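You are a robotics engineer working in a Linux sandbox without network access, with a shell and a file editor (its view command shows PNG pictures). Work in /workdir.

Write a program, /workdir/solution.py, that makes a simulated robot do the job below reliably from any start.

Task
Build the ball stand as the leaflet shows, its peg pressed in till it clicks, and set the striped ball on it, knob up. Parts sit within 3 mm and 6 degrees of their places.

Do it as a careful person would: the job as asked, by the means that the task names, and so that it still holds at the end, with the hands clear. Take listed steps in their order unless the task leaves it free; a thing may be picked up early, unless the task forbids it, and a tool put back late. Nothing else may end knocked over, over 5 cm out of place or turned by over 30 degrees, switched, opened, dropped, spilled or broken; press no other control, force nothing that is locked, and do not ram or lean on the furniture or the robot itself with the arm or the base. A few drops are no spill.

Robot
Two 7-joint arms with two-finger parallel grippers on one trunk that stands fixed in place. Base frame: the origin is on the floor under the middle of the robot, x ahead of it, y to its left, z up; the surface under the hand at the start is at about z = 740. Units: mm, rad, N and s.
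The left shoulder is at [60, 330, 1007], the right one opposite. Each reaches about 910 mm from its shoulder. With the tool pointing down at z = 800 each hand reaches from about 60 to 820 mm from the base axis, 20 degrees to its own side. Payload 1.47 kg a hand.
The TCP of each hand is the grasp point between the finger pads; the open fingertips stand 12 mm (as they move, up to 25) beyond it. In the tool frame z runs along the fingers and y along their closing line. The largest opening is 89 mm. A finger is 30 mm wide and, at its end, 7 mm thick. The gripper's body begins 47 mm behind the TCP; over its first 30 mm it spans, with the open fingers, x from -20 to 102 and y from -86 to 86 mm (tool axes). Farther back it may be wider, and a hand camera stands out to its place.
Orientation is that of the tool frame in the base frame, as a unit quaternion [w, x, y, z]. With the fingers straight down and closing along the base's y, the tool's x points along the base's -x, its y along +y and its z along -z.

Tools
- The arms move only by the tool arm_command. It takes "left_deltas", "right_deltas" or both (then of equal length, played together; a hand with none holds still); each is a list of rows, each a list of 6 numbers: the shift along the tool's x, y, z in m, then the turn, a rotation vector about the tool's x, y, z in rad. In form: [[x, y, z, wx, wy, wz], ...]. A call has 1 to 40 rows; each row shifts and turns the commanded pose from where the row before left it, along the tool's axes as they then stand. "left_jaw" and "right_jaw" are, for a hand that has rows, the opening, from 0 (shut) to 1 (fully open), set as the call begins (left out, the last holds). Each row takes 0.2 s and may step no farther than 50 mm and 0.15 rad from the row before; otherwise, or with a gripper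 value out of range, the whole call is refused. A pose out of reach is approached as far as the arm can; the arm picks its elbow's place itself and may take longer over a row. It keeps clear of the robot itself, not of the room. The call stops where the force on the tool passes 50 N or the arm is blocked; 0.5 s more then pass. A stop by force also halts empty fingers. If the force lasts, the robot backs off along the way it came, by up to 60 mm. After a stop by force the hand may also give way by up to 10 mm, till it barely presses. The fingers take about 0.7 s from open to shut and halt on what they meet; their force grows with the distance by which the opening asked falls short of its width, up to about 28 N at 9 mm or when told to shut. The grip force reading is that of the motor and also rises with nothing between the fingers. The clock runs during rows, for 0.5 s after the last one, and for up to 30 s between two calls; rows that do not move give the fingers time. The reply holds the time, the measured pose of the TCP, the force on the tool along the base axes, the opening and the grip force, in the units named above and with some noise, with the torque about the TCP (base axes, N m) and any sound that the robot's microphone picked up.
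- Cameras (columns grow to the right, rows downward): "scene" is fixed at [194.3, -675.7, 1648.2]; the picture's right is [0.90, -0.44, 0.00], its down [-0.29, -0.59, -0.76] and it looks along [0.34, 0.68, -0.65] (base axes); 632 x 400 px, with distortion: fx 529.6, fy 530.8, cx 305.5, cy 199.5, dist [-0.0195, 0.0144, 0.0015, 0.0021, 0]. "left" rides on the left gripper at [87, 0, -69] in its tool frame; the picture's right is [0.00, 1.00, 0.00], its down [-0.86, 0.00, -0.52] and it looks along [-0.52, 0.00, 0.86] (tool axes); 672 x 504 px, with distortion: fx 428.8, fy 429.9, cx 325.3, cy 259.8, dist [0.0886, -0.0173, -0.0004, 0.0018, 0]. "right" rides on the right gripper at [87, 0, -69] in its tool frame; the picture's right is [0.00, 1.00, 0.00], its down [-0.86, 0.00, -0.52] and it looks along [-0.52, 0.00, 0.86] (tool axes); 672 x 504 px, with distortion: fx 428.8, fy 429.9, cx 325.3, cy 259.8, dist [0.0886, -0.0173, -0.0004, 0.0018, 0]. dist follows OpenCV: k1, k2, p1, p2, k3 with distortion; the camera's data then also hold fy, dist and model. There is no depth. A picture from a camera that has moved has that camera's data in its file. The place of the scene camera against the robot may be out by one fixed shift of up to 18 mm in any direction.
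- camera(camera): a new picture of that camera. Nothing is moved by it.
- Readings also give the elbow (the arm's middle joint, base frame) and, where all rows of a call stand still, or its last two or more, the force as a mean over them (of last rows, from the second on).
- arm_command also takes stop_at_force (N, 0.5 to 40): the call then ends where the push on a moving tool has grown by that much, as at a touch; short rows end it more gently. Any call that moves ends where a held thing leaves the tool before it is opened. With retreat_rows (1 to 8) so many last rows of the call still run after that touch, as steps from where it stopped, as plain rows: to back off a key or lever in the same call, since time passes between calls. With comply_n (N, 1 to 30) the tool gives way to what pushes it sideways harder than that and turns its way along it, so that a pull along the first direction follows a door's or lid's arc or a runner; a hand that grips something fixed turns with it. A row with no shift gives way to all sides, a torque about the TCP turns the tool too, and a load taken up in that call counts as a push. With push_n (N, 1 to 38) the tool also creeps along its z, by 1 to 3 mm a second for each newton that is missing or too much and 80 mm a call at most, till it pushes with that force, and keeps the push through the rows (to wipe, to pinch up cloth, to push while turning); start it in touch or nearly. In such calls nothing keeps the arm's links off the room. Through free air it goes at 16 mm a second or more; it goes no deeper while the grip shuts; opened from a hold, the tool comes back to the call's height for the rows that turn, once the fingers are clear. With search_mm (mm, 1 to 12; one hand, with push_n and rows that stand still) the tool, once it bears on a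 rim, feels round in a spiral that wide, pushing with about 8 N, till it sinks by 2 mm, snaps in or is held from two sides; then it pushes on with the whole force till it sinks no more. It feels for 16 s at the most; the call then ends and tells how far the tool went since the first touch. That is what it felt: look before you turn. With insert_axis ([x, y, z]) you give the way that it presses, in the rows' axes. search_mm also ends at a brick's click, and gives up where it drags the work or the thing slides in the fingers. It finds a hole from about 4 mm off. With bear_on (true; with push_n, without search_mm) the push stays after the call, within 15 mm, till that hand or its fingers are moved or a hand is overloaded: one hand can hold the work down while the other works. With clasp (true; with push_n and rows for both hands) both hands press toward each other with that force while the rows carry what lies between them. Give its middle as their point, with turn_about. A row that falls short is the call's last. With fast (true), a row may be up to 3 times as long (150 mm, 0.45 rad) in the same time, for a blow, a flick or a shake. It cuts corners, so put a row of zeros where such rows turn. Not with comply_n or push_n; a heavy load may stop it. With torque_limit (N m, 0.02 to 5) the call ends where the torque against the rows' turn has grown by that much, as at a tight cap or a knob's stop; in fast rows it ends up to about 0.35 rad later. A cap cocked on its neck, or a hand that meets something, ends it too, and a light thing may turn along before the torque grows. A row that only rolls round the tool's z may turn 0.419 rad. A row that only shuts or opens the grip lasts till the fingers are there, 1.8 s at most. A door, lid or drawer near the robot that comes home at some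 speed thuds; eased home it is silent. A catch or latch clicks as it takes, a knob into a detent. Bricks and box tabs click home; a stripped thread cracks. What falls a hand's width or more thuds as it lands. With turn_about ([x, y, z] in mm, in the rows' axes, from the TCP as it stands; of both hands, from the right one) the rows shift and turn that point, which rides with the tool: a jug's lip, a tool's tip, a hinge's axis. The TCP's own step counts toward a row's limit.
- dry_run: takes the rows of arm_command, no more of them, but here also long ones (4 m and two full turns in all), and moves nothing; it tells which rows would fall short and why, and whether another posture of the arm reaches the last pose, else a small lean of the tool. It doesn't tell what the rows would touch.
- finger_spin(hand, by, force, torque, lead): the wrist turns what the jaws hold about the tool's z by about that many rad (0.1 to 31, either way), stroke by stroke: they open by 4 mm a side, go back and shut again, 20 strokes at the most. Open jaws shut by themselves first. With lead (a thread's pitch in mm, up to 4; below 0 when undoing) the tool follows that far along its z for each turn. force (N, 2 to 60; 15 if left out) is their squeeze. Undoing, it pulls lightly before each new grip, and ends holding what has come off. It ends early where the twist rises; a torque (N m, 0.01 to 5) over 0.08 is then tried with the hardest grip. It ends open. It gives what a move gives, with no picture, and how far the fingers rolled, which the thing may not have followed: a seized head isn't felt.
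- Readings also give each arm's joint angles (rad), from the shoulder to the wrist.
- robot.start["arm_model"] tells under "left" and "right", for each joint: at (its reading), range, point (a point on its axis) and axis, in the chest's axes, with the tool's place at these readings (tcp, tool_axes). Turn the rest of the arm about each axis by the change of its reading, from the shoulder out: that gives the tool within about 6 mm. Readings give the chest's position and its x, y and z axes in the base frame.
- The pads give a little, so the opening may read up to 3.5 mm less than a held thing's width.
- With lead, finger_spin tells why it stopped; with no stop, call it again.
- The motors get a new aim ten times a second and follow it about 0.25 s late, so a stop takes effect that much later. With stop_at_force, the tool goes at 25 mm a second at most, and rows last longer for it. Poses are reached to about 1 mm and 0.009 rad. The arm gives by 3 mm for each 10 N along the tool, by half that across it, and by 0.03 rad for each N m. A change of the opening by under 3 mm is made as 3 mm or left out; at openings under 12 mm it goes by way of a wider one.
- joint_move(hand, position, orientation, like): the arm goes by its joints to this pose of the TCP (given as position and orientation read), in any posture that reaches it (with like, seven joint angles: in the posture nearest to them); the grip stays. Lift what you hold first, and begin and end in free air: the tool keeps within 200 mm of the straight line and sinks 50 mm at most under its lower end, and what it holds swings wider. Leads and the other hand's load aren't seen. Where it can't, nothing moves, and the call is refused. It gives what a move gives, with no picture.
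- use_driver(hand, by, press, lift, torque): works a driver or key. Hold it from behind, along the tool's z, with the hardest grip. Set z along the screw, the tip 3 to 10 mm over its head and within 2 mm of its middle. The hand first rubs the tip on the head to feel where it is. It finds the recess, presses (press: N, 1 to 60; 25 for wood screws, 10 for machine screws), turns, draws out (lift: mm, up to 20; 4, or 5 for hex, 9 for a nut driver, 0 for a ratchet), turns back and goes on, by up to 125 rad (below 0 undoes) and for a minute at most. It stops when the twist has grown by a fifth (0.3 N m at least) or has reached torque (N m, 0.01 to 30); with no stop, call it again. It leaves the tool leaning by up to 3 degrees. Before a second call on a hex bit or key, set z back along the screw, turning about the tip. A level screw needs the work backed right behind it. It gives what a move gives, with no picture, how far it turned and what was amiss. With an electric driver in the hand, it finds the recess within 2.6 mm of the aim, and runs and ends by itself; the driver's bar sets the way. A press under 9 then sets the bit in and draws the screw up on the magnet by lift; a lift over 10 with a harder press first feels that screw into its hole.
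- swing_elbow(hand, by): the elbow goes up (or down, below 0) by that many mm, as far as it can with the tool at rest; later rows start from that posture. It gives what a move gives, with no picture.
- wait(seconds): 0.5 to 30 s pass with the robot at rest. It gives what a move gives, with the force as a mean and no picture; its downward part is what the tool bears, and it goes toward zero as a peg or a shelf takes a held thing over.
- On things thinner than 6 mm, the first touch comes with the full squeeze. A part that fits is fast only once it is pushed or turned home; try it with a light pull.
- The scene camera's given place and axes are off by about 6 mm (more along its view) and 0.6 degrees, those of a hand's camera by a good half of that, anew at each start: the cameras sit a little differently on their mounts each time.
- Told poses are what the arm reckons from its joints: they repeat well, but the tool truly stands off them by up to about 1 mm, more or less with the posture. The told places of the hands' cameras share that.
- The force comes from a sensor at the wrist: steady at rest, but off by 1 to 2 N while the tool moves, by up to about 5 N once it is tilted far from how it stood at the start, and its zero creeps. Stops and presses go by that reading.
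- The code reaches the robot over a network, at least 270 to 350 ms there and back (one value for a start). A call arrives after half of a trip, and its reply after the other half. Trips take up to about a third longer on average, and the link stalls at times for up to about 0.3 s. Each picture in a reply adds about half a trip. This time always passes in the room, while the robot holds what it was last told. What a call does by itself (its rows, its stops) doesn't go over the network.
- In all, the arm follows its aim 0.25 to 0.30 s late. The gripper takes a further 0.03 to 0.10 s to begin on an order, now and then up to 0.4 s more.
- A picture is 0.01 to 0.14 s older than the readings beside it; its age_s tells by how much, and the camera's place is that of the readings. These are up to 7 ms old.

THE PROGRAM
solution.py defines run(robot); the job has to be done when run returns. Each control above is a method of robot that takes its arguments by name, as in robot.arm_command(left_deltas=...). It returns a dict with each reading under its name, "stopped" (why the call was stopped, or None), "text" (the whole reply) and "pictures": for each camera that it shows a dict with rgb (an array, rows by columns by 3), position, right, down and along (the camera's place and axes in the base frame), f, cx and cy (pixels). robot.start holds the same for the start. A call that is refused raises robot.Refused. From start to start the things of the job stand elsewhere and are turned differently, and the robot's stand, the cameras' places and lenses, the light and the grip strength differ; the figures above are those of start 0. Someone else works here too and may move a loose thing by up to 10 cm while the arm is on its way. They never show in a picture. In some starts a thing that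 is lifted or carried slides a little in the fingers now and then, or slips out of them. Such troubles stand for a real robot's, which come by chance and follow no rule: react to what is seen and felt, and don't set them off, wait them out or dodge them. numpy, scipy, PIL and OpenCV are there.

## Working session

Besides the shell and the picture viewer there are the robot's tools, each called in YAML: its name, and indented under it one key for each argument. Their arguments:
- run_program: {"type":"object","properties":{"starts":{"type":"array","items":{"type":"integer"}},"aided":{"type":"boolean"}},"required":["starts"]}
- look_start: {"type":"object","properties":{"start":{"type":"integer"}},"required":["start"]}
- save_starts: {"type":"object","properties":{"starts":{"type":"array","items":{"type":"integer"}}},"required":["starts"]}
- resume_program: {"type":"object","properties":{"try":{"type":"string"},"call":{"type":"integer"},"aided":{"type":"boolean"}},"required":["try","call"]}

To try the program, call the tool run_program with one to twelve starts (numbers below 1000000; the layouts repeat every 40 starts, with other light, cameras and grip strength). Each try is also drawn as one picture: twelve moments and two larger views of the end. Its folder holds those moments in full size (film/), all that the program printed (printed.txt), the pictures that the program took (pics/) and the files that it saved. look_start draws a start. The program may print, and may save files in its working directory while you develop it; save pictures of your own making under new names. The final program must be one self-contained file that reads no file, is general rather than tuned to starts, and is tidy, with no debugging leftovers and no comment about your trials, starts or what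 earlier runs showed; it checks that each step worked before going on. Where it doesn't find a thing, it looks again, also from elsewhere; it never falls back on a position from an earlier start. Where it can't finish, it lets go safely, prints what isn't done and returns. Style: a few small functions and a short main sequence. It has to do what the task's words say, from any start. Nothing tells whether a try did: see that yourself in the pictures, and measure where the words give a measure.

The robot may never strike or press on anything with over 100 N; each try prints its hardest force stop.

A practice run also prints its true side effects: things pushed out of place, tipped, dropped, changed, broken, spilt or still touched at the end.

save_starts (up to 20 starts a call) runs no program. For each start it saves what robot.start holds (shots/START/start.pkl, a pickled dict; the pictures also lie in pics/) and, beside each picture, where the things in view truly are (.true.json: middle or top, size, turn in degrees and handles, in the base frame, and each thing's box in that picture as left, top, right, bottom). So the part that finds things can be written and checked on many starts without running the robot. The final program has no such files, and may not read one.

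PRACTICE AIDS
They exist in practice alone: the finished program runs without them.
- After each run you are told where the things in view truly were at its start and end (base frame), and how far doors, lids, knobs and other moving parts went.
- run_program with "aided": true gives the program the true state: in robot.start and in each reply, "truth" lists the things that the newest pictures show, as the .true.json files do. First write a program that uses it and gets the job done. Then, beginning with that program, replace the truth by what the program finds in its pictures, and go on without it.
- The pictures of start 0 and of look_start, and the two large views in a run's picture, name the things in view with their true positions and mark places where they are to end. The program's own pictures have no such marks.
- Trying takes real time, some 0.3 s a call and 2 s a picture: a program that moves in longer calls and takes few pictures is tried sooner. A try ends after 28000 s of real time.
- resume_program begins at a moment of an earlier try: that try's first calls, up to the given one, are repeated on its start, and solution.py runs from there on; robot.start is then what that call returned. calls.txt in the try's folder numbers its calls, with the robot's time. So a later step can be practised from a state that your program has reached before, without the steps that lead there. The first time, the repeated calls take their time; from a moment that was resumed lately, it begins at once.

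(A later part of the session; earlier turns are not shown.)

View /workdir/v/m.png

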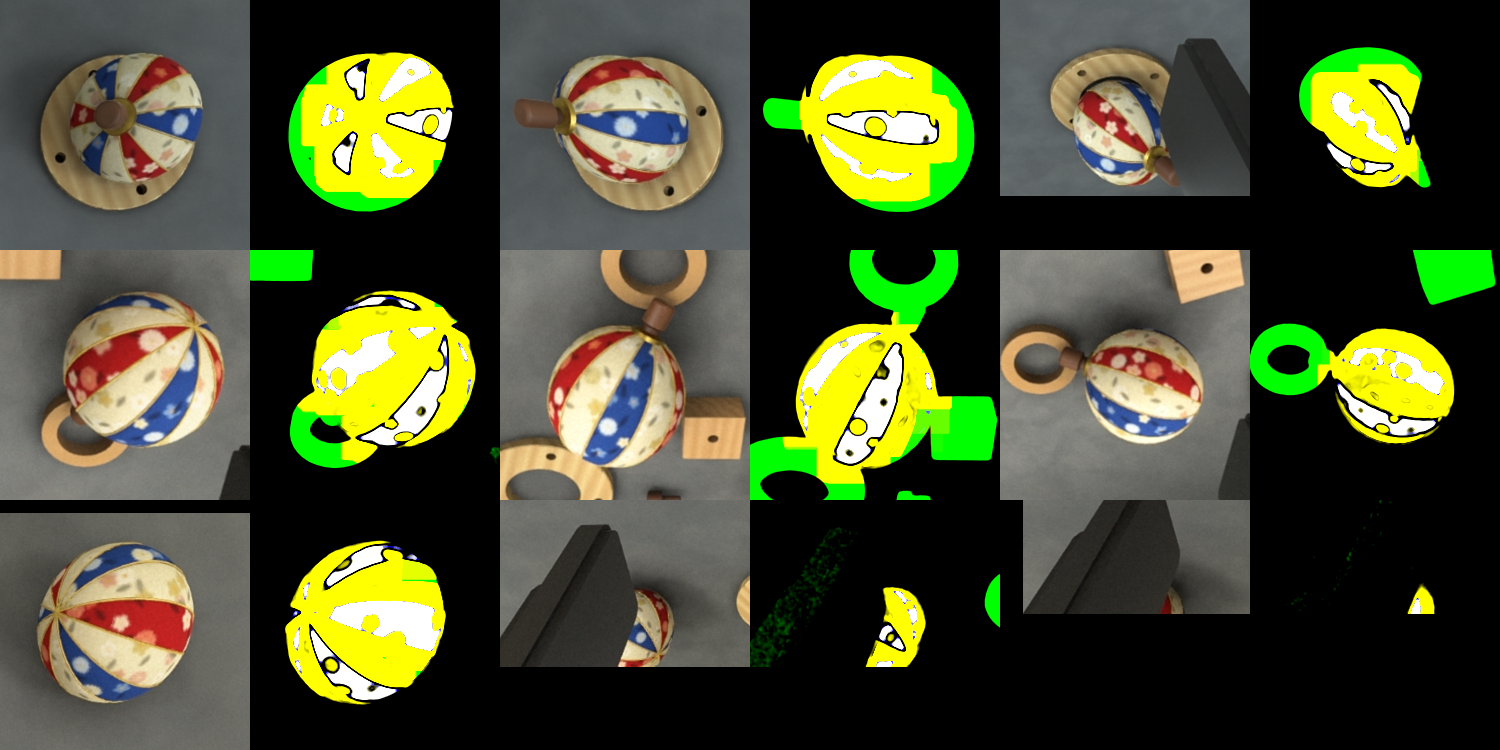

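```bash
cd /workdir/dev; wc -l p*.py e1.py dbg.py; cat p0_head.py p1_shapes.py
```

```text
   92 p0_head.py
  197 p1_shapes.py
  198 p2_vision.py
  114 p3_detect.py
  125 p4_arm.py
  109 p5_plan.py
  224 e1.py
   33 dbg.py
 1092 total
"""Builds the ball stand of the leaflet and sets the striped ball on it.

Every part is a small solid model that is fitted to the edges in the hand cameras' pictures. Lengths are in mm
and poses are 4 x 4 matrices in the base frame.
"""
import functools
import itertools
from dataclasses import dataclass

import cv2
import numpy as np
from scipy.spatial.transform import Rotation

TABLE = 740.0
X, Y, Z = np.eye(3)


class Trouble(Exception):
    """A step did not work out."""


# ---------------------------------------------------------------- poses

def shift(x=0.0, y=0.0, z=0.0):
    pose = np.eye(4)
    pose[:3, 3] = x, y, z
    return pose


def twist(step):
    """The pose made of a shift (mm) and a rotation vector (rad)."""
    pose = shift(*step[:3])
    pose[:3, :3] = cv2.Rodrigues(np.array(step[3:], float))[0]
    return pose


def untwist(pose):
    return np.r_[pose[:3, 3], Rotation.from_matrix(pose[:3, :3]).as_rotvec()]


def turn(axis, degrees):
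    return twist(np.r_[0, 0, 0, np.radians(degrees) * axis])


def inverse(pose):
    return np.linalg.inv(pose)


def apply(pose, points):
    return points @ pose[:3, :3].T + pose[:3, 3]


def unit(vectors):
    return vectors / np.maximum(np.linalg.norm(vectors, axis=-1, keepdims=True), 1e-9)


def angle(a, b):
    return np.degrees(np.arccos(np.clip(unit(a) @ unit(b), -1, 1)))


def heading(vector):
    return np.degrees(np.arctan2(vector[1], vector[0]))


def wrap(degrees):
    return (degrees + 180) % 360 - 180


def apart(a, b):
    """Distance and angle (degrees) between two poses."""
    step = untwist(inverse(a) @ b)
    return np.linalg.norm(step[:3]), np.degrees(np.linalg.norm(step[3:]))


def on_table(x, y, yaw=0.0):
    return shift(x, y, TABLE) @ turn(Z, yaw)


def swing(a, b):
    """The shortest rotation vector that takes direction a to direction b."""
    return unit(np.cross(a, b)) * np.radians(angle(a, b))


def tool_pose(position, yaw, lean=(0, 0, 0)):
    """The tool pointing down, turned by yaw and then leant by a rotation vector."""
    return twist(np.r_[position, lean]) @ turn(Z, yaw) @ turn(Y, 180)


def yaw_and_lean(pose):
    lean = swing(-Z, pose[:3, 2])
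    return heading(-(twist(np.r_[0, 0, 0, -lean]) @ pose)[:3, 0]), lean



# ---------------------------------------------------------------- shapes

BEVEL = 0.7  # radius of the rounded edges


class Shape:
    """Boxes (x0, x1, y0, y1, z0, z1), turned parts about z, a sphere and the rims of holes (x, y, r, z).

    A turned part is (inner radius, outer radius, z0, z1, chamfer at z0, chamfer at z1).
    """

    def __init__(self, boxes=(), turned=(), sphere=0, holes=(), spacing=1.5):
        self.boxes = np.sort(np.array(boxes, float).reshape(-1, 3, 2), axis=2)
        self.turned, self.sphere, self.holes, self.spacing = turned, sphere, holes, spacing
        corners = [*self.boxes.transpose(0, 2, 1).reshape(-1, 3), *(sphere * directions(50) if sphere else [])]
        corners += [(s * r, s * r, z) for _, r, z0, z1, _, _ in turned for s, z in ((-1, z0), (1, z1))]
        self.low, self.high = np.min(corners, axis=0), np.max(corners, axis=0)
        self.middle, self.radius = (self.low + self.high) / 2, np.linalg.norm(self.high - self.low) / 2

    def distance(self, points):
        """Signed distance from the surface."""
        def signed(*gaps):
            return np.sqrt(sum(np.maximum(g, 0) ** 2 for g in gaps)) + np.minimum(np.maximum.reduce(gaps), 0)
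        x, y, z = np.moveaxis(points, -1, 0)
        best = np.sqrt(x * x + y * y + z * z) - self.sphere if self.sphere else np.full(x.shape, np.inf)
        for box in self.boxes:
            best = np.minimum(best, signed(*(np.maximum(lo - v, v - hi) for v, (lo, hi) in zip((x, y, z), box))))
        for r0, r1, z0, z1, c0, c1 in self.turned:
            r = np.hypot(x, y)
            drum = signed(np.maximum((r0 or -r1) - r, r - r1), np.maximum(z0 - z, z - z1))
            best = np.minimum(best, np.maximum(drum, 0.7 * (r - r1 + np.maximum(z0 + c0 - z, z + c1 - z1))))
        return best

    def surface(self):
        """Points spread over the surface."""
        parts = [self.sphere * directions(500)] if self.sphere else []
        for box in self.boxes:
            grid = np.stack(np.meshgrid(*(np.linspace(lo, hi, int((hi - lo) / (4 * self.spacing)) + 2)
                                          for lo, hi in box)), -1).reshape(-1, 3)
            parts.append(grid[((grid == box[:, 0]) | (grid == box[:, 1])).any(axis=1)])
        for r0, r1, z0, z1, _, _ in self.turned:
            parts += [circle(z * Z, r, 4 * self.spacing)[0] for r in np.linspace(max(r0, 1), r1, int(r1 - r0) // 8 + 2)
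                      for z in np.linspace(z0, z1, int(z1 - z0) // 6 + 2)]
        return np.concatenate(parts)

    def pieces(self):
        """The corners of convex pieces that make up the shape."""
        found = [np.array(list(itertools.product(*box))) for box in self.boxes]
        for r0, r1, z0, z1, _, _ in self.turned:
            rims = np.stack([circle(z * Z, 1, 0.4)[0] * [r, r, 1] for r in (r0, r1) for z in (z0, z1)], axis=1)
            found += list(np.concatenate([rims, np.roll(rims, 1, axis=0)], axis=1)) if r0 else [rims.reshape(-1, 3)]
        return found + ([self.sphere * directions(300)] if self.sphere else [])

    def creases(self):
        """Points on the fixed edges, their tangents and, where they are rounded, the sum of both faces' normals."""
        found = [circle((x, y, z), r, self.spacing) for x, y, r, z in self.holes]
        for r0, r1, z0, z1, c0, c1 in self.turned:
            rims = dict.fromkeys([(r0, z0), (r0, z1), (r1 - c0, z0), (r1, z0 + c0), (r1, z1 - c1), (r1 - c1, z1)])
            found += [circle(z * Z, r, self.spacing) for r, z in rims if r]
        for box, axis, i, j in itertools.product(self.boxes, range(3), (0, 1), (0, 1)):
            along, u, v = np.roll(np.eye(3), -axis, axis=0)
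            corner = box[(axis + 1) % 3, i] * u + box[(axis + 2) % 3, j] * v
            points, tangents, _ = segment(corner + box[axis, 0] * along, corner + box[axis, 1] * along, self.spacing)
            filled = sum(self.distance(points + 0.1 * (a * u + b * v)) < 0 for a in (-1, 1) for b in (-1, 1))
            corner = np.outer(filled == 1, (2 * i - 1) * u + (2 * j - 1) * v)
            found.append([column[filled % 2 == 1] for column in (points, tangents, corner)])
        return [np.concatenate(column) for column in zip(*found)]

    def outline(self, eye):
        """The edges and contours as seen from the eye, hidden ones included: points, tangents, and how far
        rounding moves each point in the picture."""
        found = [self.creases]
        for _, r, z0, z1, c0, c1 in self.turned:
            if np.hypot(*eye[:2]) > 1.1 * r:
                for side in (-1, 1):
                    foot = r * turn(Z, heading(eye) + side * np.degrees(np.arccos(r / np.hypot(*eye[:2]))))[:3, 0]
                    found.append(segment(foot + (z0 + c0) * Z, foot + (z1 - c1) * Z, self.spacing))
        if self.sphere:
            ratio = self.sphere / np.linalg.norm(eye)
            rim = circle(self.sphere * ratio * Z, self.sphere * np.sqrt(1 - ratio ** 2), self.spacing)
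            found.append([apply(twist(np.r_[0, 0, 0, swing(Z, eye)]), column) for column in rim])
        points, tangents, corners = (np.concatenate(column) for column in zip(*found))
        across = unit(np.cross(tangents, eye - points))
        bulge = np.sum(across * corners, axis=1, keepdims=True)
        inset = np.where(np.abs(bulge) > 1, bulge - np.sign(bulge), 0.3 * bulge)
        return points, tangents, -BEVEL * inset * across


def circle(centre, radius, spacing):
    t = np.linspace(0, 2 * np.pi, int(2 * np.pi * radius / spacing) + 4, endpoint=False)
    outward = np.c_[np.cos(t), np.sin(t), 0 * t]
    return centre + radius * outward, np.cross(Z, outward), 0 * outward


def segment(a, b, spacing):
    length = np.linalg.norm(b - a)
    points = a + np.outer(np.linspace(1.2, length - 1.2, int(max(length - 2.4, 0) / spacing) + 2), unit(b - a))
    return points, 0 * points + unit(b - a), 0 * points


def directions(count):
    """Evenly spread unit vectors."""
    z, t = np.linspace(-1, 1, count), np.arange(count) * np.pi * (3 - np.sqrt(5))
    return np.c_[np.sqrt(1 - z * z) * np.cos(t), np.sqrt(1 - z * z) * np.sin(t), z]


NECK = 54.0  # from the stand's middle to a post


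def rail_shape(z0, z1):
    """A rail whose middle is cut away but for the layer from z0 to z1."""
    half = [(10.5, NECK - 9.5, -10, 10), (NECK - 9.5, NECK + 9.5, -4, 4), (NECK + 9.5, 76, -10, 10)]
    return Shape([(s * x0, s * x1, y0, y1, 0, 24) for x0, x1, y0, y1 in half for s in (-1, 1)]
                 + [(-10.5, 10.5, -10, 10, z0, z1)], holes=[(0, 0, 4, z0), (0, 0, 4, z1)])


SHAPES = {
    "lower rail": rail_shape(0, 12),
    "cross rail": rail_shape(12, 24),
    "peg": Shape(turned=[(0, 3.45, 0, 19, 1, 0), (0, 8, 19, 34.2, 0, 2.2)], spacing=1),
    "post": Shape([(-9, 9, -9, -4.3, 0, 24.4), (-9, 9, 4.3, 9, 0, 24.4), (-9, 9, -9, 9, 24.4, 74)],
                  [(0, 4, 74, 84, 0, 1.6)]),
    "top ring": Shape(turned=[(36, 67, 0, 10, 0, 0)], spacing=2,
                      holes=[(*NECK * a, 4.75, z) for a in (X[:2], Y[:2], -X[:2], -Y[:2]) for z in (0, 10)]),
    "ball": Shape(turned=[(0, 12.5, 46.5, 50.5, 0, 0), (0, 8.9, 50.5, 74, 0, 1)], sphere=48, spacing=2),
    "cork ring": Shape(turned=[(24, 36, 0, 14, 0, 0)], spacing=2),
    "block": Shape([(-25, 25, -25, 25, 0, 24)], holes=[(0, 0, 4, 24)], spacing=2),
    "leaflet": Shape([(0, 1, -210, 210, 0, 297)], spacing=6),
}
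LEAFLET_BULK = Shape([(0, 170, -210, 210, 0, 297)])

# The ways in which each kind of thing can lie on the table, the upright one first.
RAIL_RESTS = [np.eye(4), shift(0, 12, 10) @ turn(X, 90), shift(0, 0, 24) @ turn(X, 180)]
RESTS = {
    "lower rail": RAIL_RESTS,
    "cross rail": RAIL_RESTS,
    "peg": [shift(-17, 0, 8) @ turn(Y, 90), shift(0, 0, 34) @ turn(Y, 180)],
    "post": [np.eye(4)] + [shift(-42, 0, 9) @ turn(Y, 90) @ turn(Z, a) for a in (0, 90)],
    "top ring": [np.eye(4)],
    "ball": [shift(z=48)],
    "cork ring": [np.eye(4)],
    "block": [np.eye(4)],
    "leaflet": [turn(Y, 27)],
}


@dataclass(eq=False)
class Thing:
    kind: str
    pose: np.ndarray

    @property
    def shape(self):
        return SHAPES[self.kind]

    @property
    def middle(self):
        return apply(self.pose, self.shape.middle)

    @property
    def solid(self):
        return LEAFLET_BULK if self.kind == "leaflet" else self.shape, self.pose


def nearness(points, solids, limit=30.0):
    """The distance of each point from the nearest of the (shape, pose) pairs, up to the limit."""
    flat = points.reshape(-1, 3)
    best = np.full(len(flat), float(limit))
    low, high = flat.min(axis=0, initial=np.inf), flat.max(axis=0, initial=-np.inf)
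    for shape, pose in solids:
        middle = apply(pose, shape.middle)
        if np.linalg.norm(middle - np.clip(middle, low, high)) < shape.radius + limit:
            local = (flat - pose[:3, 3]) @ pose[:3, :3]
            near = ((local > shape.low - limit) & (local < shape.high + limit)).all(axis=1)
            if near.any():
                best[near] = np.minimum(best[near], shape.distance(local[near]))
    return best.reshape(points.shape[:-1])


def fingertip(opening):
    """How far the fingertips stand beyond the TCP."""
    return np.interp(opening, [0, 8, 27, 36, 53, 71, 89], [24.5, 25, 25, 24.4, 22.2, 18.2, 12])


def finger_boxes(opening):
    half, tip = opening / 2, fingertip(opening)
    parts = [(15, 0, 7, -42, 0), (9, 0, 14, -42, -11), (16, 2, 19, -62, -40), (8, 15, 32, -75, -46)]
    return [(-x, x, s * (half + y0), s * (half + y1), tip + z0, tip + z1)
            for x, y0, y1, z0, z1 in parts for s in (-1, 1)]


CAMERA = shift(86.8, 0, -69.5) @ turn(Y, -31.13) @ turn(Z, 90)  # in the tool frame
```

```bash
cd /workdir/dev; cat p2_vision.py p3_detect.py
```

```text
# ---------------------------------------------------------------- pictures

class Picture:
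    """A hand camera's picture, with its colours referred to the grey of the table."""

    def __init__(self, data, arm):
        self.arm, self.fingers = arm, Shape(finger_boxes(arm.opening))
        self.told = shift(*data["position"])
        self.told[:3, :3] = Rotation.from_matrix(np.c_[data["right"], data["down"], data["along"]]).as_matrix()
        self.tool = self.told @ inverse(CAMERA)
        self.focal = np.array([data["f"], data.get("fy", data["f"])])
        self.centre = np.array([data["cx"], data["cy"]]) - 0.5
        self.lens = data.get("dist", np.zeros(5))
        self.sway = np.eye(4)
        rgb = cv2.GaussianBlur(np.asarray(data["rgb"], np.float32), (0, 0), 0.6)
        self.size = np.array(rgb.shape[1::-1])
        self.rgb = rgb / table_grey(rgb)
        red, green, blue = np.moveaxis(np.log(cv2.GaussianBlur(self.rgb, (0, 0), 0.8) + 0.1), -1, 0)
        self.maps = {"wood": ramp(red - blue, 0.12, 0.26) * ramp(red - green, 0.95, 0.75),
                     "red": ramp(red - green, 0.65, 0.9), "blue": ramp(blue - red, 0.35, 0.6)}
        stripes = cv2.medianBlur(self.maps["red"] + self.maps["blue"], 5)
        self.maps["paper"] = np.maximum.reduce([ramp(green, 0.4, 0.55), self.maps["wood"], stripes])
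        self.maps["striped"] = np.minimum(self.maps["paper"], cv2.dilate(stripes, np.ones((41, 41))))

    @property
    def pose(self):
        return self.told @ self.arm.mount @ self.sway

    def project(self, points):
        """Pixels of the points, and which of them lie in the picture."""
        local = (points - self.pose[:3, 3]) @ self.pose[:3, :3]
        x, y = np.moveaxis(np.clip(local[..., :2] / np.maximum(local[..., 2:], 1), -1.5, 1.5), -1, 0)
        k1, k2, p1, p2, k3 = self.lens
        r = x * x + y * y
        gain = 1 + r * (k1 + r * (k2 + r * k3))
        pixels = self.centre + self.focal * np.stack([x * gain + 2 * p1 * x * y + p2 * (r + 2 * x * x),
                                                      y * gain + p1 * (r + 2 * y * y) + 2 * p2 * x * y], -1)
        return pixels, (local[..., 2] > 20) & (r < 1.5) & ((pixels > 3) & (pixels < self.size - 4)).all(axis=-1)

    def covered(self, things, margin):
        """The pixels that the fingers or the things cover, widened by a margin."""
        mask = np.zeros(self.size[::-1], np.uint8)
        for shape, pose in [(self.fingers, self.tool), *solids(things)]:
            for piece in shape.pieces:
                pixels, seen = self.project(apply(pose, piece))
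                if seen.any():
                    cv2.fillConvexPoly(mask, cv2.convexHull(np.round(pixels).astype(np.int32)), 1)
        return cv2.dilate(mask, cv2.getStructuringElement(cv2.MORPH_ELLIPSE, (2 * margin + 1,) * 2))

    def hidden(self, points, thing, scene):
        """Which points of the thing are out of sight."""
        eye = self.pose[:3, 3]
        toward, length = unit(eye - points)[:, None], np.linalg.norm(eye - points, axis=1)[:, None]
        steps, near = np.r_[0.7, 1.5, 2.5, 4, 6:60:3, 60:200:6], np.arange(70, 150, 4.0)
        ray = points[:, None] + steps[:, None] * toward
        own = nearness(ray[:, :26], solids([thing]), 1) < -0.1
        others = (nearness(ray, solids(scene, thing), 2) < 0.6) & (steps < length - 15) & (steps > 1)
        fingers = (nearness(eye - near[:, None] * toward, [(self.fingers, self.tool)], 4) < 2.5) & (near < length)
        return own.any(axis=1) | others.any(axis=1) | fingers.any(axis=1)


def table_grey(rgb):
    """The median colour of the pixels that look most like the table."""
    pixels = rgb[:330:4, ::4].reshape(-1, 3) + 1
    tint = np.log(pixels[:, 0] / pixels[:, 2])
    return np.median(pixels[np.abs(tint - np.percentile(tint, 25)) < 0.1], axis=0)


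def ramp(values, zero, one):
    return np.clip((values - zero) / (one - zero), 0, 1)


def sample(image, pixels):
    flat = pixels.reshape(-1, 2).astype(np.float32)
    padded = np.pad(flat, ((0, 512 - len(flat) % 512), (0, 0))).reshape(-1, 512, 2)
    values = cv2.remap(image, padded, None, cv2.INTER_LINEAR, borderMode=cv2.BORDER_REPLICATE)
    return values.reshape(-1, *image.shape[2:])[:len(flat)].reshape(*pixels.shape[:-1], *image.shape[2:])


# ---------------------------------------------------------------- fitting models to edges

def visible_edges(picture, thing, scene):
    """Points on the thing's edges that the picture shows, and their tangents, in the thing's frame."""
    points, tangents, inset = thing.shape.outline(apply(inverse(thing.pose), picture.pose[:3, 3]))
    keep = picture.project(apply(thing.pose, points))[1]
    if keep.any():
        keep[keep] = ~picture.hidden(apply(thing.pose, points[keep]), thing, scene)
    return (points + inset)[keep], tangents[keep]


def sightings(group, pictures, scene):
    """Each picture and thing that it shows, with the visible edges."""
    scene = [*group, *(thing for thing in scene if thing not in group)]
    found = [(picture, thing, visible_edges(picture, thing, scene)) for picture in pictures for thing in group]
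    return [entry for entry in found if len(entry[2][0]) > 5]


def match_edges(picture, pose, edges, reach):
    """Looks across each edge, reach pixels to either side, for the picture's edge.

    Returns the points, the change of their pixels across the edge for each mm, the offsets found and their weights.
    """
    points = apply(pose, edges[0])
    pixels = picture.project(points)[0]
    jacobian = np.stack([picture.project(points + 0.1 * axis)[0] - pixels for axis in (X, Y, Z)], -1) / 0.1
    along = unit(np.einsum("nij,nj->ni", jacobian, edges[1] @ pose[:3, :3].T))
    across = np.c_[-along[:, 1], along[:, 0]]
    offsets = np.arange(-reach - 1.5, reach + 1.6, 0.5)
    line = pixels[:, None] + offsets[:, None] * across[:, None]
    profile = sum(sample(picture.rgb, line + t * along[:, None]) for t in (-1, 0, 1)) / 3
    change = (profile[:, 3:] - profile[:, :-3]) / 1.5
    offsets = offsets[:-3] + 0.75
    slope = np.sqrt(change.mean(axis=2) ** 2 + 3 * (change[..., 0] - change[..., 2]) ** 2)
    left, mid, right = slope[:, :-2], slope[:, 1:-1], slope[:, 2:]
    merit = np.sqrt(mid) * ((mid >= left) & (mid > right)) * np.exp(-(offsets[1:-1] / reach) ** 2)
    best = np.arange(len(points)), merit.argmax(axis=1)
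    bend = np.maximum(2 * mid[best] - left[best] - right[best], 1e-6)
    offset = offsets[1:-1][best[1]] + 0.25 * np.clip((right[best] - left[best]) / bend, -1, 1)
    weight = ramp(mid[best], 0.025, 0.15) * (merit[best] > 0)
    return points, np.einsum("ni,nij->nj", across, jacobian), offset, weight


def sensitivity(frame, points, gradients):
    """The change of the pixels for a small twist of the points in the given frame."""
    local, gradients = apply(inverse(frame), points), gradients @ frame[:3, :3]
    return np.c_[gradients, np.cross(local, gradients)]


def trust(offset, weight, reach):
    return weight / (1 + (offset / (0.3 * reach)) ** 2)


# How far a thing may be off, along (mm) and about (rad) three axes.
ON_TABLE = np.array([10, 10, 0.01, 1e-4, 1e-4, 0.3])
FREE = np.array([10, 10, 10, 0.3, 0.3, 0.3])


def fit(group, pictures, scene, leeway=ON_TABLE, reaches=(8, 4, 2), frame=None):
    """Moves the things, as one body, onto their edges. The leeway is meant in the frame's axes."""
    frame = shift(*group[0].middle) if frame is None else frame
    local, total = [inverse(frame) @ thing.pose for thing in group], np.zeros(6)
    for reach in reaches:
        seen = sightings(group, pictures, scene)
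        for _ in range(3):
            normal, pull = np.diag(1 / leeway ** 2.0), -total / leeway ** 2.0
            for picture, thing, edges in seen:
                points, gradients, offset, weight = match_edges(picture, thing.pose, edges, reach)
                rows = sensitivity(frame, points, gradients)
                weighted = rows.T * trust(offset, weight, reach)
                normal, pull = normal + weighted @ rows, pull + weighted @ offset
            total = total + np.linalg.solve(normal, pull)
            for thing, pose in zip(group, local):
                thing.pose = frame @ twist(total) @ pose
    return agreement(seen)


def agreement(seen, tolerance=1.5):
    """The share of the edges in sight that the pictures confirm."""
    hits = count = 0
    for picture, thing, edges in seen:
        offset, weight = match_edges(picture, thing.pose, edges, 2 * tolerance)[2:]
        hits, count = hits + np.sum(np.sqrt(weight) * np.exp(-(offset / tolerance) ** 4)), count + len(offset)
    return hits / (count + 10)


def solids(things, *but):
    return [(thing.shape, thing.pose) for thing in things if thing not in but]


def calibrate(arms, things, pictures, scene):
    """Finds how the cameras truly sit on the hands, from things on the table seen from many sides."""
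    blocks = [*arms, *things, *pictures]
    leeway = np.concatenate([[3, 3, 3, 0.008, 0.008, 0.008]] * len(arms) + [ON_TABLE] * len(things)
                            + [[0.2, 0.2, 0.2, 3e-4, 3e-4, 3e-4]] * len(pictures))
    total = np.zeros(len(leeway))
    total[:6 * len(arms)] = np.concatenate([untwist(arm.mount) for arm in arms])
    starts = {thing: (shift(*thing.middle), thing.pose) for thing in things}
    for reach in (12, 8, 4, 2):
        seen = sightings(things, pictures, scene)
        for _ in range(3):
            normal, pull = np.diag(1 / leeway ** 2), -total / leeway ** 2
            for picture, thing, edges in seen:
                points, gradients, offset, weight = match_edges(picture, thing.pose, edges, reach)
                by_camera = -sensitivity(picture.pose, points, gradients)
                rows = np.c_[by_camera, sensitivity(starts[thing][0], points, gradients), by_camera]
                index = np.concatenate([6 * blocks.index(b) + np.arange(6) for b in (picture.arm, thing, picture)])
                weighted = rows.T * trust(offset, weight * (points[:, 2] > TABLE + 2), reach)
                normal[np.ix_(index, index)] += weighted @ rows
                pull[index] += weighted @ offset
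            total += np.linalg.solve(normal, pull)
            steps = dict(zip(blocks, map(twist, total.reshape(-1, 6))))
            for arm in arms:
                arm.mount = steps[arm]
            for thing, (frame, pose) in starts.items():
                thing.pose = frame @ steps[thing] @ inverse(frame) @ pose
            for picture in pictures:
                picture.sway = steps[picture]


# ---------------------------------------------------------------- finding things

CELL = 2.5
PLAN = np.stack(np.meshgrid(np.arange(270, 980, CELL), np.arange(-560, 560, CELL), indexing="ij"), -1)

# What stands on the table, in the order in which it is sought, each thing hiding its pixels from the later ones.
INVENTORY = ["leaflet", "ball", "top ring", "lower rail", "cross rail", "block", "cork ring",
             "post", "post", "post", "post", "peg"]
COLOURS = {"leaflet": "paper", "ball": "striped"}
# Turns (degrees) that a thing's outline from above does not tell apart, so that its edges have to.
DOUBTS = {"top ring": range(0, 90, 10), "post": range(0, 180, 30), "peg": (0, 180, 30, -30), "block": (0, 45)}


def layer(pictures, masks, colour, height):
    """For a level plane above the table, the share of the pictures that show the colour at each of its points."""
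    points = np.dstack([PLAN, np.full(PLAN.shape[:2], TABLE + height)]).astype(np.float32)
    total = count = 0
    for picture, mask in zip(pictures, masks):
        pixels, seen = picture.project(points)
        seen = seen & (sample(mask, pixels) == 0)
        total, count = total + seen * sample(picture.maps[colour], pixels), count + seen
    return (total / (count + 0.7)).astype(np.float32)


def likely_places(kind, rest, pictures, masks, count=3):
    """The places and turns at which a section through the resting thing best matches the pictures."""
    thing = Thing(kind, rest)
    top = apply(rest, thing.shape.surface)[:, 2].max()
    height = {"leaflet": 10, "ball": 52, "peg": thing.middle[2]}.get(kind, min(top - 2, 70))
    evidence = layer(pictures, masks, COLOURS.get(kind, "wood"), height)
    span = np.arange(-1.0 * int(thing.shape.radius / CELL + 6), int(thing.shape.radius / CELL + 6) + 1) * CELL
    patch = np.stack(np.meshgrid(span, span, [height], indexing="ij"), -1)[:, :, 0]
    step = int(400 / np.abs(apply(rest, thing.shape.surface)[:, :2]).max())
    yaws = {"leaflet": range(-45, 46, 3), "ball": [0], "top ring": [0], "cork ring": [0]}.get(kind, range(0, 360, step))
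    scores = []
    for yaw in yaws:
        gap = nearness(apply(turn(Z, -yaw), patch), [thing.solid], 12)
        inside, around = gap < 0, (gap > 3) & (gap < 11)
        kernel = inside / inside.sum() - around / around.sum()
        scores.append(cv2.filter2D(evidence, -1, kernel.astype(np.float32), borderType=cv2.BORDER_CONSTANT))
    best, which, places = np.max(scores, axis=0), np.argmax(scores, axis=0), []
    least = max(0.6 * best.max(), 0.1)
    while len(places) < count and best.max() > least:
        peak = np.unravel_index(best.argmax(), best.shape)
        places.append(on_table(*PLAN[peak], yaws[which[peak]]))
        best[np.linalg.norm(PLAN - PLAN[peak], axis=-1) < 25] = 0
    return places


def best_views(thing, pictures, scene, count):
    """The pictures that show the most of the thing, from the nearest."""
    def worth(sighting):
        return -len(sighting[2][0]) / np.linalg.norm(sighting[0].pose[:3, 3] - thing.middle)
    return [picture for picture, _, _ in sorted(sightings([thing], pictures, scene), key=worth)[:count]]


def leeway_of(thing):
    return FREE if thing.kind == "ball" else ON_TABLE


def try_out(kind, pose, views, scene):
    """Fits a thing in each view alone, which needs no calibration. Returns its score and the best fit."""
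    trials = [Thing(kind, pose) for _ in views]
    reaches = (20, 8, 3) if kind in COLOURS else (9, 3)
    scores = [fit([trial], [view], scene, ON_TABLE, reaches) for trial, view in zip(trials, views)]
    return sum(scores) / max(len(scores), 2), trials[np.argmax(scores)]


def find(kind, rests, pictures, scene):
    """The thing of this kind that best fits what the scene does not yet explain, or None."""
    masks = [picture.covered(scene, 5) for picture in pictures]
    results = []
    for rest in rests:
        for place in likely_places(kind, rest, pictures, masks):
            views = best_views(Thing(kind, place @ rest), pictures, scene, 4)
            if views:
                results += [try_out(kind, place @ turn(Z, doubt) @ rest, views, scene) for doubt in DOUBTS.get(kind, [0])]
    results = [(score, thing) for score, thing in results
               if nearness(apply(thing.pose, thing.shape.surface), solids(scene), 1).min() > -6]
    LOG('find', kind, [(round(float(s), 2), t.middle.round().tolist()) for s, t in sorted(results, key=lambda r: -r[0])[:4]])
    score, thing = max(results, key=lambda result: result[0], default=(0, None))
    return thing if score > 0.35 else None


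def orient_ball(ball, pictures, scene):
    """Finds the ball's axis from its three red and three blue stripes, and the knob at one end of it."""
    centre, normals = ball.pose[:3, 3], directions(1500)
    points, total, count = centre + ball.shape.sphere * normals, np.zeros(1500), np.full(1500, 0.3)
    for picture in pictures:
        pixels, seen = picture.project(points)
        seen &= np.sum(normals * unit(picture.pose[:3, 3] - points), axis=1) > 0.3
        if seen.any():
            seen[seen] = ~picture.hidden(points[seen], Thing("ball", ball.pose), [t for t in scene if t is not ball])
            total += seen * (sample(picture.maps["red"], pixels) - sample(picture.maps["blue"], pixels))
            count += seen

    def stripiness(pose):
        local = normals @ pose[:3, :3]
        return abs(np.sum(total / count * np.exp(3j * np.arctan2(local[:, 1], local[:, 0]))))
    pose = max((twist(np.r_[centre, swing(Z, axis)]) for axis in directions(3000)[1500:]), key=stripiness)
    others = [thing for thing in scene if thing is not ball]
    trials = [Thing("ball", p) for p in (pose, pose @ turn(X, 180)) if apply(p, 74 * Z)[2] > TABLE]
    scores = [fit([trial], pictures, others, FREE, (6, 3, 2)) for trial in trials]
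    LOG('ball axis', scores, [t.pose[:3, 2] for t in trials])
    ball.pose = trials[np.argmax(scores)].pose


def missing(things):
    kinds = list(INVENTORY)
    for thing in things:
        kinds.remove(thing.kind)
    return kinds
```

```bash
cd /workdir/dev; cat p4_arm.py p5_plan.py dbg.py
```

```text
# ---------------------------------------------------------------- arms

WIDEST = 88.8
HOME_JOINTS = [-0.38, -0.25, 0, 2.2, 0, 1.2, -0.38]


class Arm:
    def __init__(self, robot, name):
        self.robot, self.name = robot, name
        self.side = 1 if name == "left" else -1
        self.shoulder = np.array([60, 330 * self.side, 1007.0])
        self.home = tool_pose([430, 480 * self.side, 1030], 180)
        self.mount = self.offset = self.lead = np.eye(4)
        self.held = self.hold = None
        self.read(robot.start)

    def read(self, reply):
        self.reply = reply
        self.told = shift(*reply[self.name + "_position"])
        self.told[:3, :3] = Rotation.from_quat(np.roll(reply[self.name + "_orientation"], -1)).as_matrix()
        self.opening = reply[self.name + "_opening"]
        self.roll = np.degrees(reply[self.name + "_joint angles"][6])
        self.follow()
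        return reply

    def follow(self):
        self.pose = self.told @ self.offset
        if self.held:
            self.held.pose = self.pose @ self.hold

    def look(self):
        """Takes a picture, and from now on reckons the tool's pose as the camera's data do."""
        reply = self.robot.camera(camera=self.name); TRUTH(reply)
        data = reply["pictures"][self.name]
        picture = Picture(data, self)
        KEEP(picture, data)
        self.offset = inverse(self.told) @ picture.tool
        self.follow()
        return picture

    def route(self, *goals):
        """Poses a row apart through the goals. The wrist turns the way round that its joint allows."""
        def winding(pose, about):
            yaw, lean = yaw_and_lean(pose)
            middle = heading(pose[:3, 3] - self.shoulder) + 180 + about
            return np.r_[pose[:3, 3], middle + wrap(yaw - middle), lean]
        poses, last = [self.pose], winding(self.pose, 0.5 * self.side * self.roll)
        for goal in (winding(goal, 0) for goal in goals):
            step = goal - last
            count = int(max(np.linalg.norm(step[:3]) / 40, (np.radians(abs(step[3])) + np.linalg.norm(step[4:])) / 0.14))
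            poses += [tool_pose(p[:3], p[3], p[4:]) for p in np.linspace(last, goal, count + 2)[1:]]
            last = goal
        return poses

    def play(self, poses, opening=None, **options):
        """Moves through the poses and settles. Returns why the move was cut short, or None."""
        rows = rows_through([self.pose @ self.lead, *poses, poses[-1]])
        if opening is not None:
            options[self.name + "_jaw"] = float(np.clip(opening / WIDEST, 0, 1))
        stopped = None
        while rows and not stopped:
            stopped = self.read(self.robot.arm_command(**{self.name + "_deltas": rows[:40]}, **options))["stopped"]
            rows = rows[40:]
        LOGCALL(self, poses[-1], opening, options)
        # The arm lands in small steps, so only a part of a small miss is made good by the next move.
        distance, degrees = apart(self.pose, poses[-1])
        kept = [0.6 * (distance < 2.5 and not stopped)] * 3 + [degrees < 0.7] * 3
        self.lead = twist(untwist(inverse(self.pose) @ poses[-1]) * kept)
        return stopped

    def go(self, *goals, **options):
        return self.play(self.route(*goals)[1:], **options)

    def grip(self, opening):
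        self.play([self.pose @ self.lead] * 4, opening)

    def reaches(self, *goals):
        poses = self.route(*goals)
        poses = poses[:-1:len(poses) // 38 + 1] + poses[-1:]
        reply = self.robot.dry_run(**{self.name + "_deltas": rows_through(poses)})
        if self.name + " hand would fall short" in reply: LOG('dry', reply['text'])
        return self.name + " hand would fall short" not in reply

    def reset_posture(self):
        quaternion = np.roll(Rotation.from_matrix(self.home[:3, :3]).as_quat(), 1)
        self.read(self.robot.joint_move(hand=self.name, position=self.home[:3, 3].tolist(),
                                        orientation=quaternion.tolist(), like=HOME_JOINTS))
        self.lead = np.eye(4)

    def strain(self, poses):
        """How awkward each of the tool poses is for this arm; infinite where it is out of reach."""
        along = poses[..., :3, 2]
        wrist = poses[..., :3, 3] - 247 * along - self.shoulder
        depth = np.sum(wrist * along, axis=-1)
        across = np.linalg.norm(wrist - depth[..., None] * along, axis=-1)
        stretch = np.hypot(depth, across - 76)
        lean = np.degrees(np.arccos(np.clip(-along[..., 2], -1, 1)))
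        camera = poses[..., :2, 0] + along[..., :2] * poses[..., 2:3, 0] / np.maximum(1 - along[..., 2:], 1e-6)
        outward = np.sum(camera * unit(poses[..., :2, 3] - self.shoulder[:2]), axis=-1)
        cost = (lean / 20) ** 2 + ramp(stretch, 560, 640) * 4 + ramp(outward, 0, -0.8) * 2
        return np.where((stretch < 640) & (stretch > 230) & (lean < 62) & (outward > -0.8), cost, np.inf)


def rows_through(poses):
    return [(untwist(inverse(a) @ b) * [1e-3, 1e-3, 1e-3, 1, 1, 1]).tolist() for a, b in zip(poses, poses[1:])]


def raised(pose, height):
    return shift(z=height) @ pose


def backed(pose, distance):
    return pose @ shift(z=-distance)


@functools.cache
def gripper_points(opening):
    """Points on the surface of the fingers, the gripper with its camera and the wrist, in the tool frame."""
    links = [(-10, 10, s * (opening / 2 + 15), s * (opening / 2 + 50), -90, -28) for s in (-1, 1)]
    body = [(-24, 24, -54, 54, -90, -45), (-39, 39, -54, 54, -150, -90), (-62, -33, -35, 35, -122, -78),
            (72, 112, -18, 18, -102, -56), (30, 95, -18, 18, -135, -95)]
    bulk = Shape(links + body, [(40, 44, -200, -150, 0, 0), (116, 120, -300, -210, 0, 0)], spacing=2.2)
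    return np.r_[Shape(finger_boxes(opening), spacing=0.7).surface, bulk.surface]


# ---------------------------------------------------------------- planning

@dataclass(eq=False)
class Grasp:
    pose: np.ndarray  # of the tool, in the thing's frame
    width: float
    cost: float


# Where each kind can be pinched: a frame with y along the closing line, the width, how far the fingertips may
# pass that point, and a cost.
RAIL_PINCHES = [(shift(x, 0, 12) @ turn(X, a), width, 8, cost + a / 90) for x, cost in ((30, 0), (64, 3))
                for a, width in ((0, 20), (90, 24))]
PINCHES = {
    "lower rail": RAIL_PINCHES,
    "cross rail": RAIL_PINCHES,
    "peg": [(shift(z=28), 16, 7, 0)],
    "post": [(shift(z=62), 18, 12, 0), (shift(z=62) @ turn(Z, 90), 18, 12, 1)],
    "top ring": [(turn(Z, a) @ shift(0, 50, 5), 34.3, 3.5, cost) for a, cost in ((45, 0), (15, 3), (75, 3))],
    "ball": [(shift(z=63), 17.6, 10, 0)],
}
FOLDS = {"lower rail": 2, "cross rail": 2, "peg": 24, "post": 2, "top ring": 4, "ball": 24}
SLACK = 16  # how much wider than a thing the fingers are opened round it
HOVER = 80  # how far the tool stands back for a look


def alike(kind, poses):
    """All the poses that look the same as the given ones."""
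    return np.array([pose @ turn(Z, 360 * i / FOLDS[kind]) for pose in poses for i in range(FOLDS[kind])])


@functools.cache
def grasps(kind):
    """The grasps at which the gripper itself stays clear of the thing."""
    found = []
    for frame, width, deepest, cost in PINCHES[kind]:
        points = gripper_points(round(width + 7))[::3]
        for pitch, flip, side, share in itertools.product(range(0, 360, 10), (0, 180), (0, -9, 9), (1, 0.7, 0.4)):
            pose = frame @ turn(Y, pitch) @ turn(Z, flip) @ shift(side, 0, share * deepest - fingertip(width))
            if nearness(apply(pose, points), [(SHAPES[kind], np.eye(4))], 3).min() > 1:
                found.append(Grasp(pose, width, cost + abs(side) / 6 + 4 * (1 - share)))
    return found


def room(poses, points, obstacles, limit=15.0):
    """The least gap between the points, carried through the poses, and the obstacles."""
    gap = limit
    for pose in poses:
        gap = min(gap, nearness(apply(pose, points), obstacles, limit).min())
        if gap < 2:
            break
    return gap


def crowding(tool, grasp, obstacles):
    """A cost for how narrowly the open gripper gets to the pose and away; infinite if it does not."""
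    points = gripper_points(round(grasp.width + SLACK))
    if apply(tool, points)[:, 2].min() < TABLE + 1.2:
        return np.inf
    gap = room([tool, *(move(tool, d) for d in (25, 50, HOVER) for move in (backed, raised))], points, obstacles)
    return np.inf if gap < 2 else 12 / gap - 0.8


def stations(arm, poses, choices):
    """The tool's pose and a first cost for each pose of a thing (rows) and each grasp (columns)."""
    tools = poses[:, None] @ np.array([grasp.pose for grasp in choices])
    tip = np.array([fingertip(grasp.width) for grasp in choices])
    half = np.array([grasp.width + SLACK for grasp in choices]) / 2 + 7
    up = tools[..., 2, :]
    lowest = up[..., 3] + tip * up[..., 2] - 15 * np.abs(up[..., 0]) - half * np.abs(up[..., 1])
    return tools, np.where(lowest > TABLE + 1.2, arm.strain(tools), np.inf)


@dataclass(eq=False)
class Move:
    arm: Arm
    grasp: Grasp
    pick: np.ndarray  # poses of the thing
    place: np.ndarray


def moves(arms, thing, goals, obstacles, suits=None):
    """Yields ways to take the thing to one of the goals in one grasp, the best first.

    The costly check for collisions is made only for the candidate that is best so far.
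    """
    choices = [grasp for grasp in grasps(thing.kind) if not suits or suits(grasp)]
    ends = alike(thing.kind, [thing.pose]), alike(thing.kind, goals)
    tables = [[np.concatenate(column, axis=1) for column in zip(*(stations(arm, poses, choices) for arm in arms))]
              for poses in ends]
    base = np.tile([grasp.cost for grasp in choices], len(arms))
    total = base + sum(cost.min(axis=0) for _, cost in tables)
    checked = set()
    while np.isfinite(total.min()) and len(checked) < 1500:
        column = total.argmin()
        grasp, rows = choices[column % len(choices)], [cost[:, column].argmin() for _, cost in tables]
        end = next((end for end in (0, 1) if (end, rows[end], column) not in checked), None)
        if end is None:
            LOG('move', thing.kind, 'cost', total[column], len(checked))
            yield Move(arms[column // len(choices)], grasp, ends[0][rows[0]], ends[1][rows[1]])
            total += 3 * (np.abs(total - total[column]) < 1.5)
            base[column] = np.inf
        else:
            tools, cost = tables[end]
            checked.add((end, rows[end], column))
            cost[rows[end], column] += crowding(tools[rows[end], column], grasp, obstacles)
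        total[column] = base[column] + sum(cost[:, column].min() for _, cost in tables)


import pickle, time as _time
np.set_printoptions(suppress=True, precision=2, linewidth=200)
_log = open('log.txt', 'w'); _pics = []; _t0 = _time.time(); _truth = [None]; _n = [0]
def LOG(*a):
    print('%4d' % (_time.time() - _t0), *[round(x, 2) if isinstance(x, float) else x for x in a], file=_log, flush=True)
def KEEP(picture, data):
    picture.index = len(_pics); _pics.append(1)
    d = dict(data); d.update(hand=picture.arm.name, opening=picture.arm.opening)
    d['rgb'] = cv2.imencode('.png', data['rgb'][..., ::-1])[1]
    picture.data = d
    LOG('picture', picture.index)
def SNAP(picture, things, tag=''):
    d = dict(picture.data); d.update(mount=picture.arm.mount, things=[(t.kind, t.pose.copy()) for t in things], tag=tag)
    with open('snaps.pkl', 'ab') as f: pickle.dump((picture.index, d), f)
def LOGCALL(arm, goal, opening, options):
    r = arm.reply; n = arm.name
    extra = [l for l in r['text'].split('\n') if not l.startswith(('left_', 'right_', 'time_s', 'chest', 'stopped', 'left joints', 'right joints'))]
    LOG('  call', n[0], r['time_s'], arm.pose[:3, 3].round(1), 'err', (untwist(inverse(goal) @ arm.pose) * [1, 1, 1, 57.3, 57.3, 57.3]).round(1), 'F', r[n + '_wrist_force'], 'open', r[n + '_opening'], r[n + '_grip_force'],
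        ' '.join(str(v) for k, v in options.items() if 'jaw' not in k), (r['stopped'] or '').replace('the force on the tool changed by as much as was asked', 'touch').split('; the commanded')[0][:200], [e[:200] for e in extra] or '')
def P(pose):
    return '%s yaw %.1f tilt %.1f' % (pose[:3, 3].round(2), heading(pose[:3, 0]), angle(pose[:3, 2], Z))
def D(a, b):
    return untwist(inverse(a) @ b) * [1, 1, 1, 57.3, 57.3, 57.3]
_seen = {}
def TRUTH(reply):
    for t in reply.get('truth') or []:
        old = _seen.setdefault(t['name'], [])
        if not any(np.linalg.norm(np.subtract(o['centre'], t['centre'])) < 1.5 and abs(o['tilt'] - t['tilt']) < 1.5 and abs(wrap(o['yaw'] - t['yaw'])) < 1.5 for o in old):
            if len(_pics) > 14: LOG('   TRUTH', t['name'], t['centre'], t['yaw'], t['tilt'])
            old.append(t)
    _truth[0] = reply.get('truth')
```

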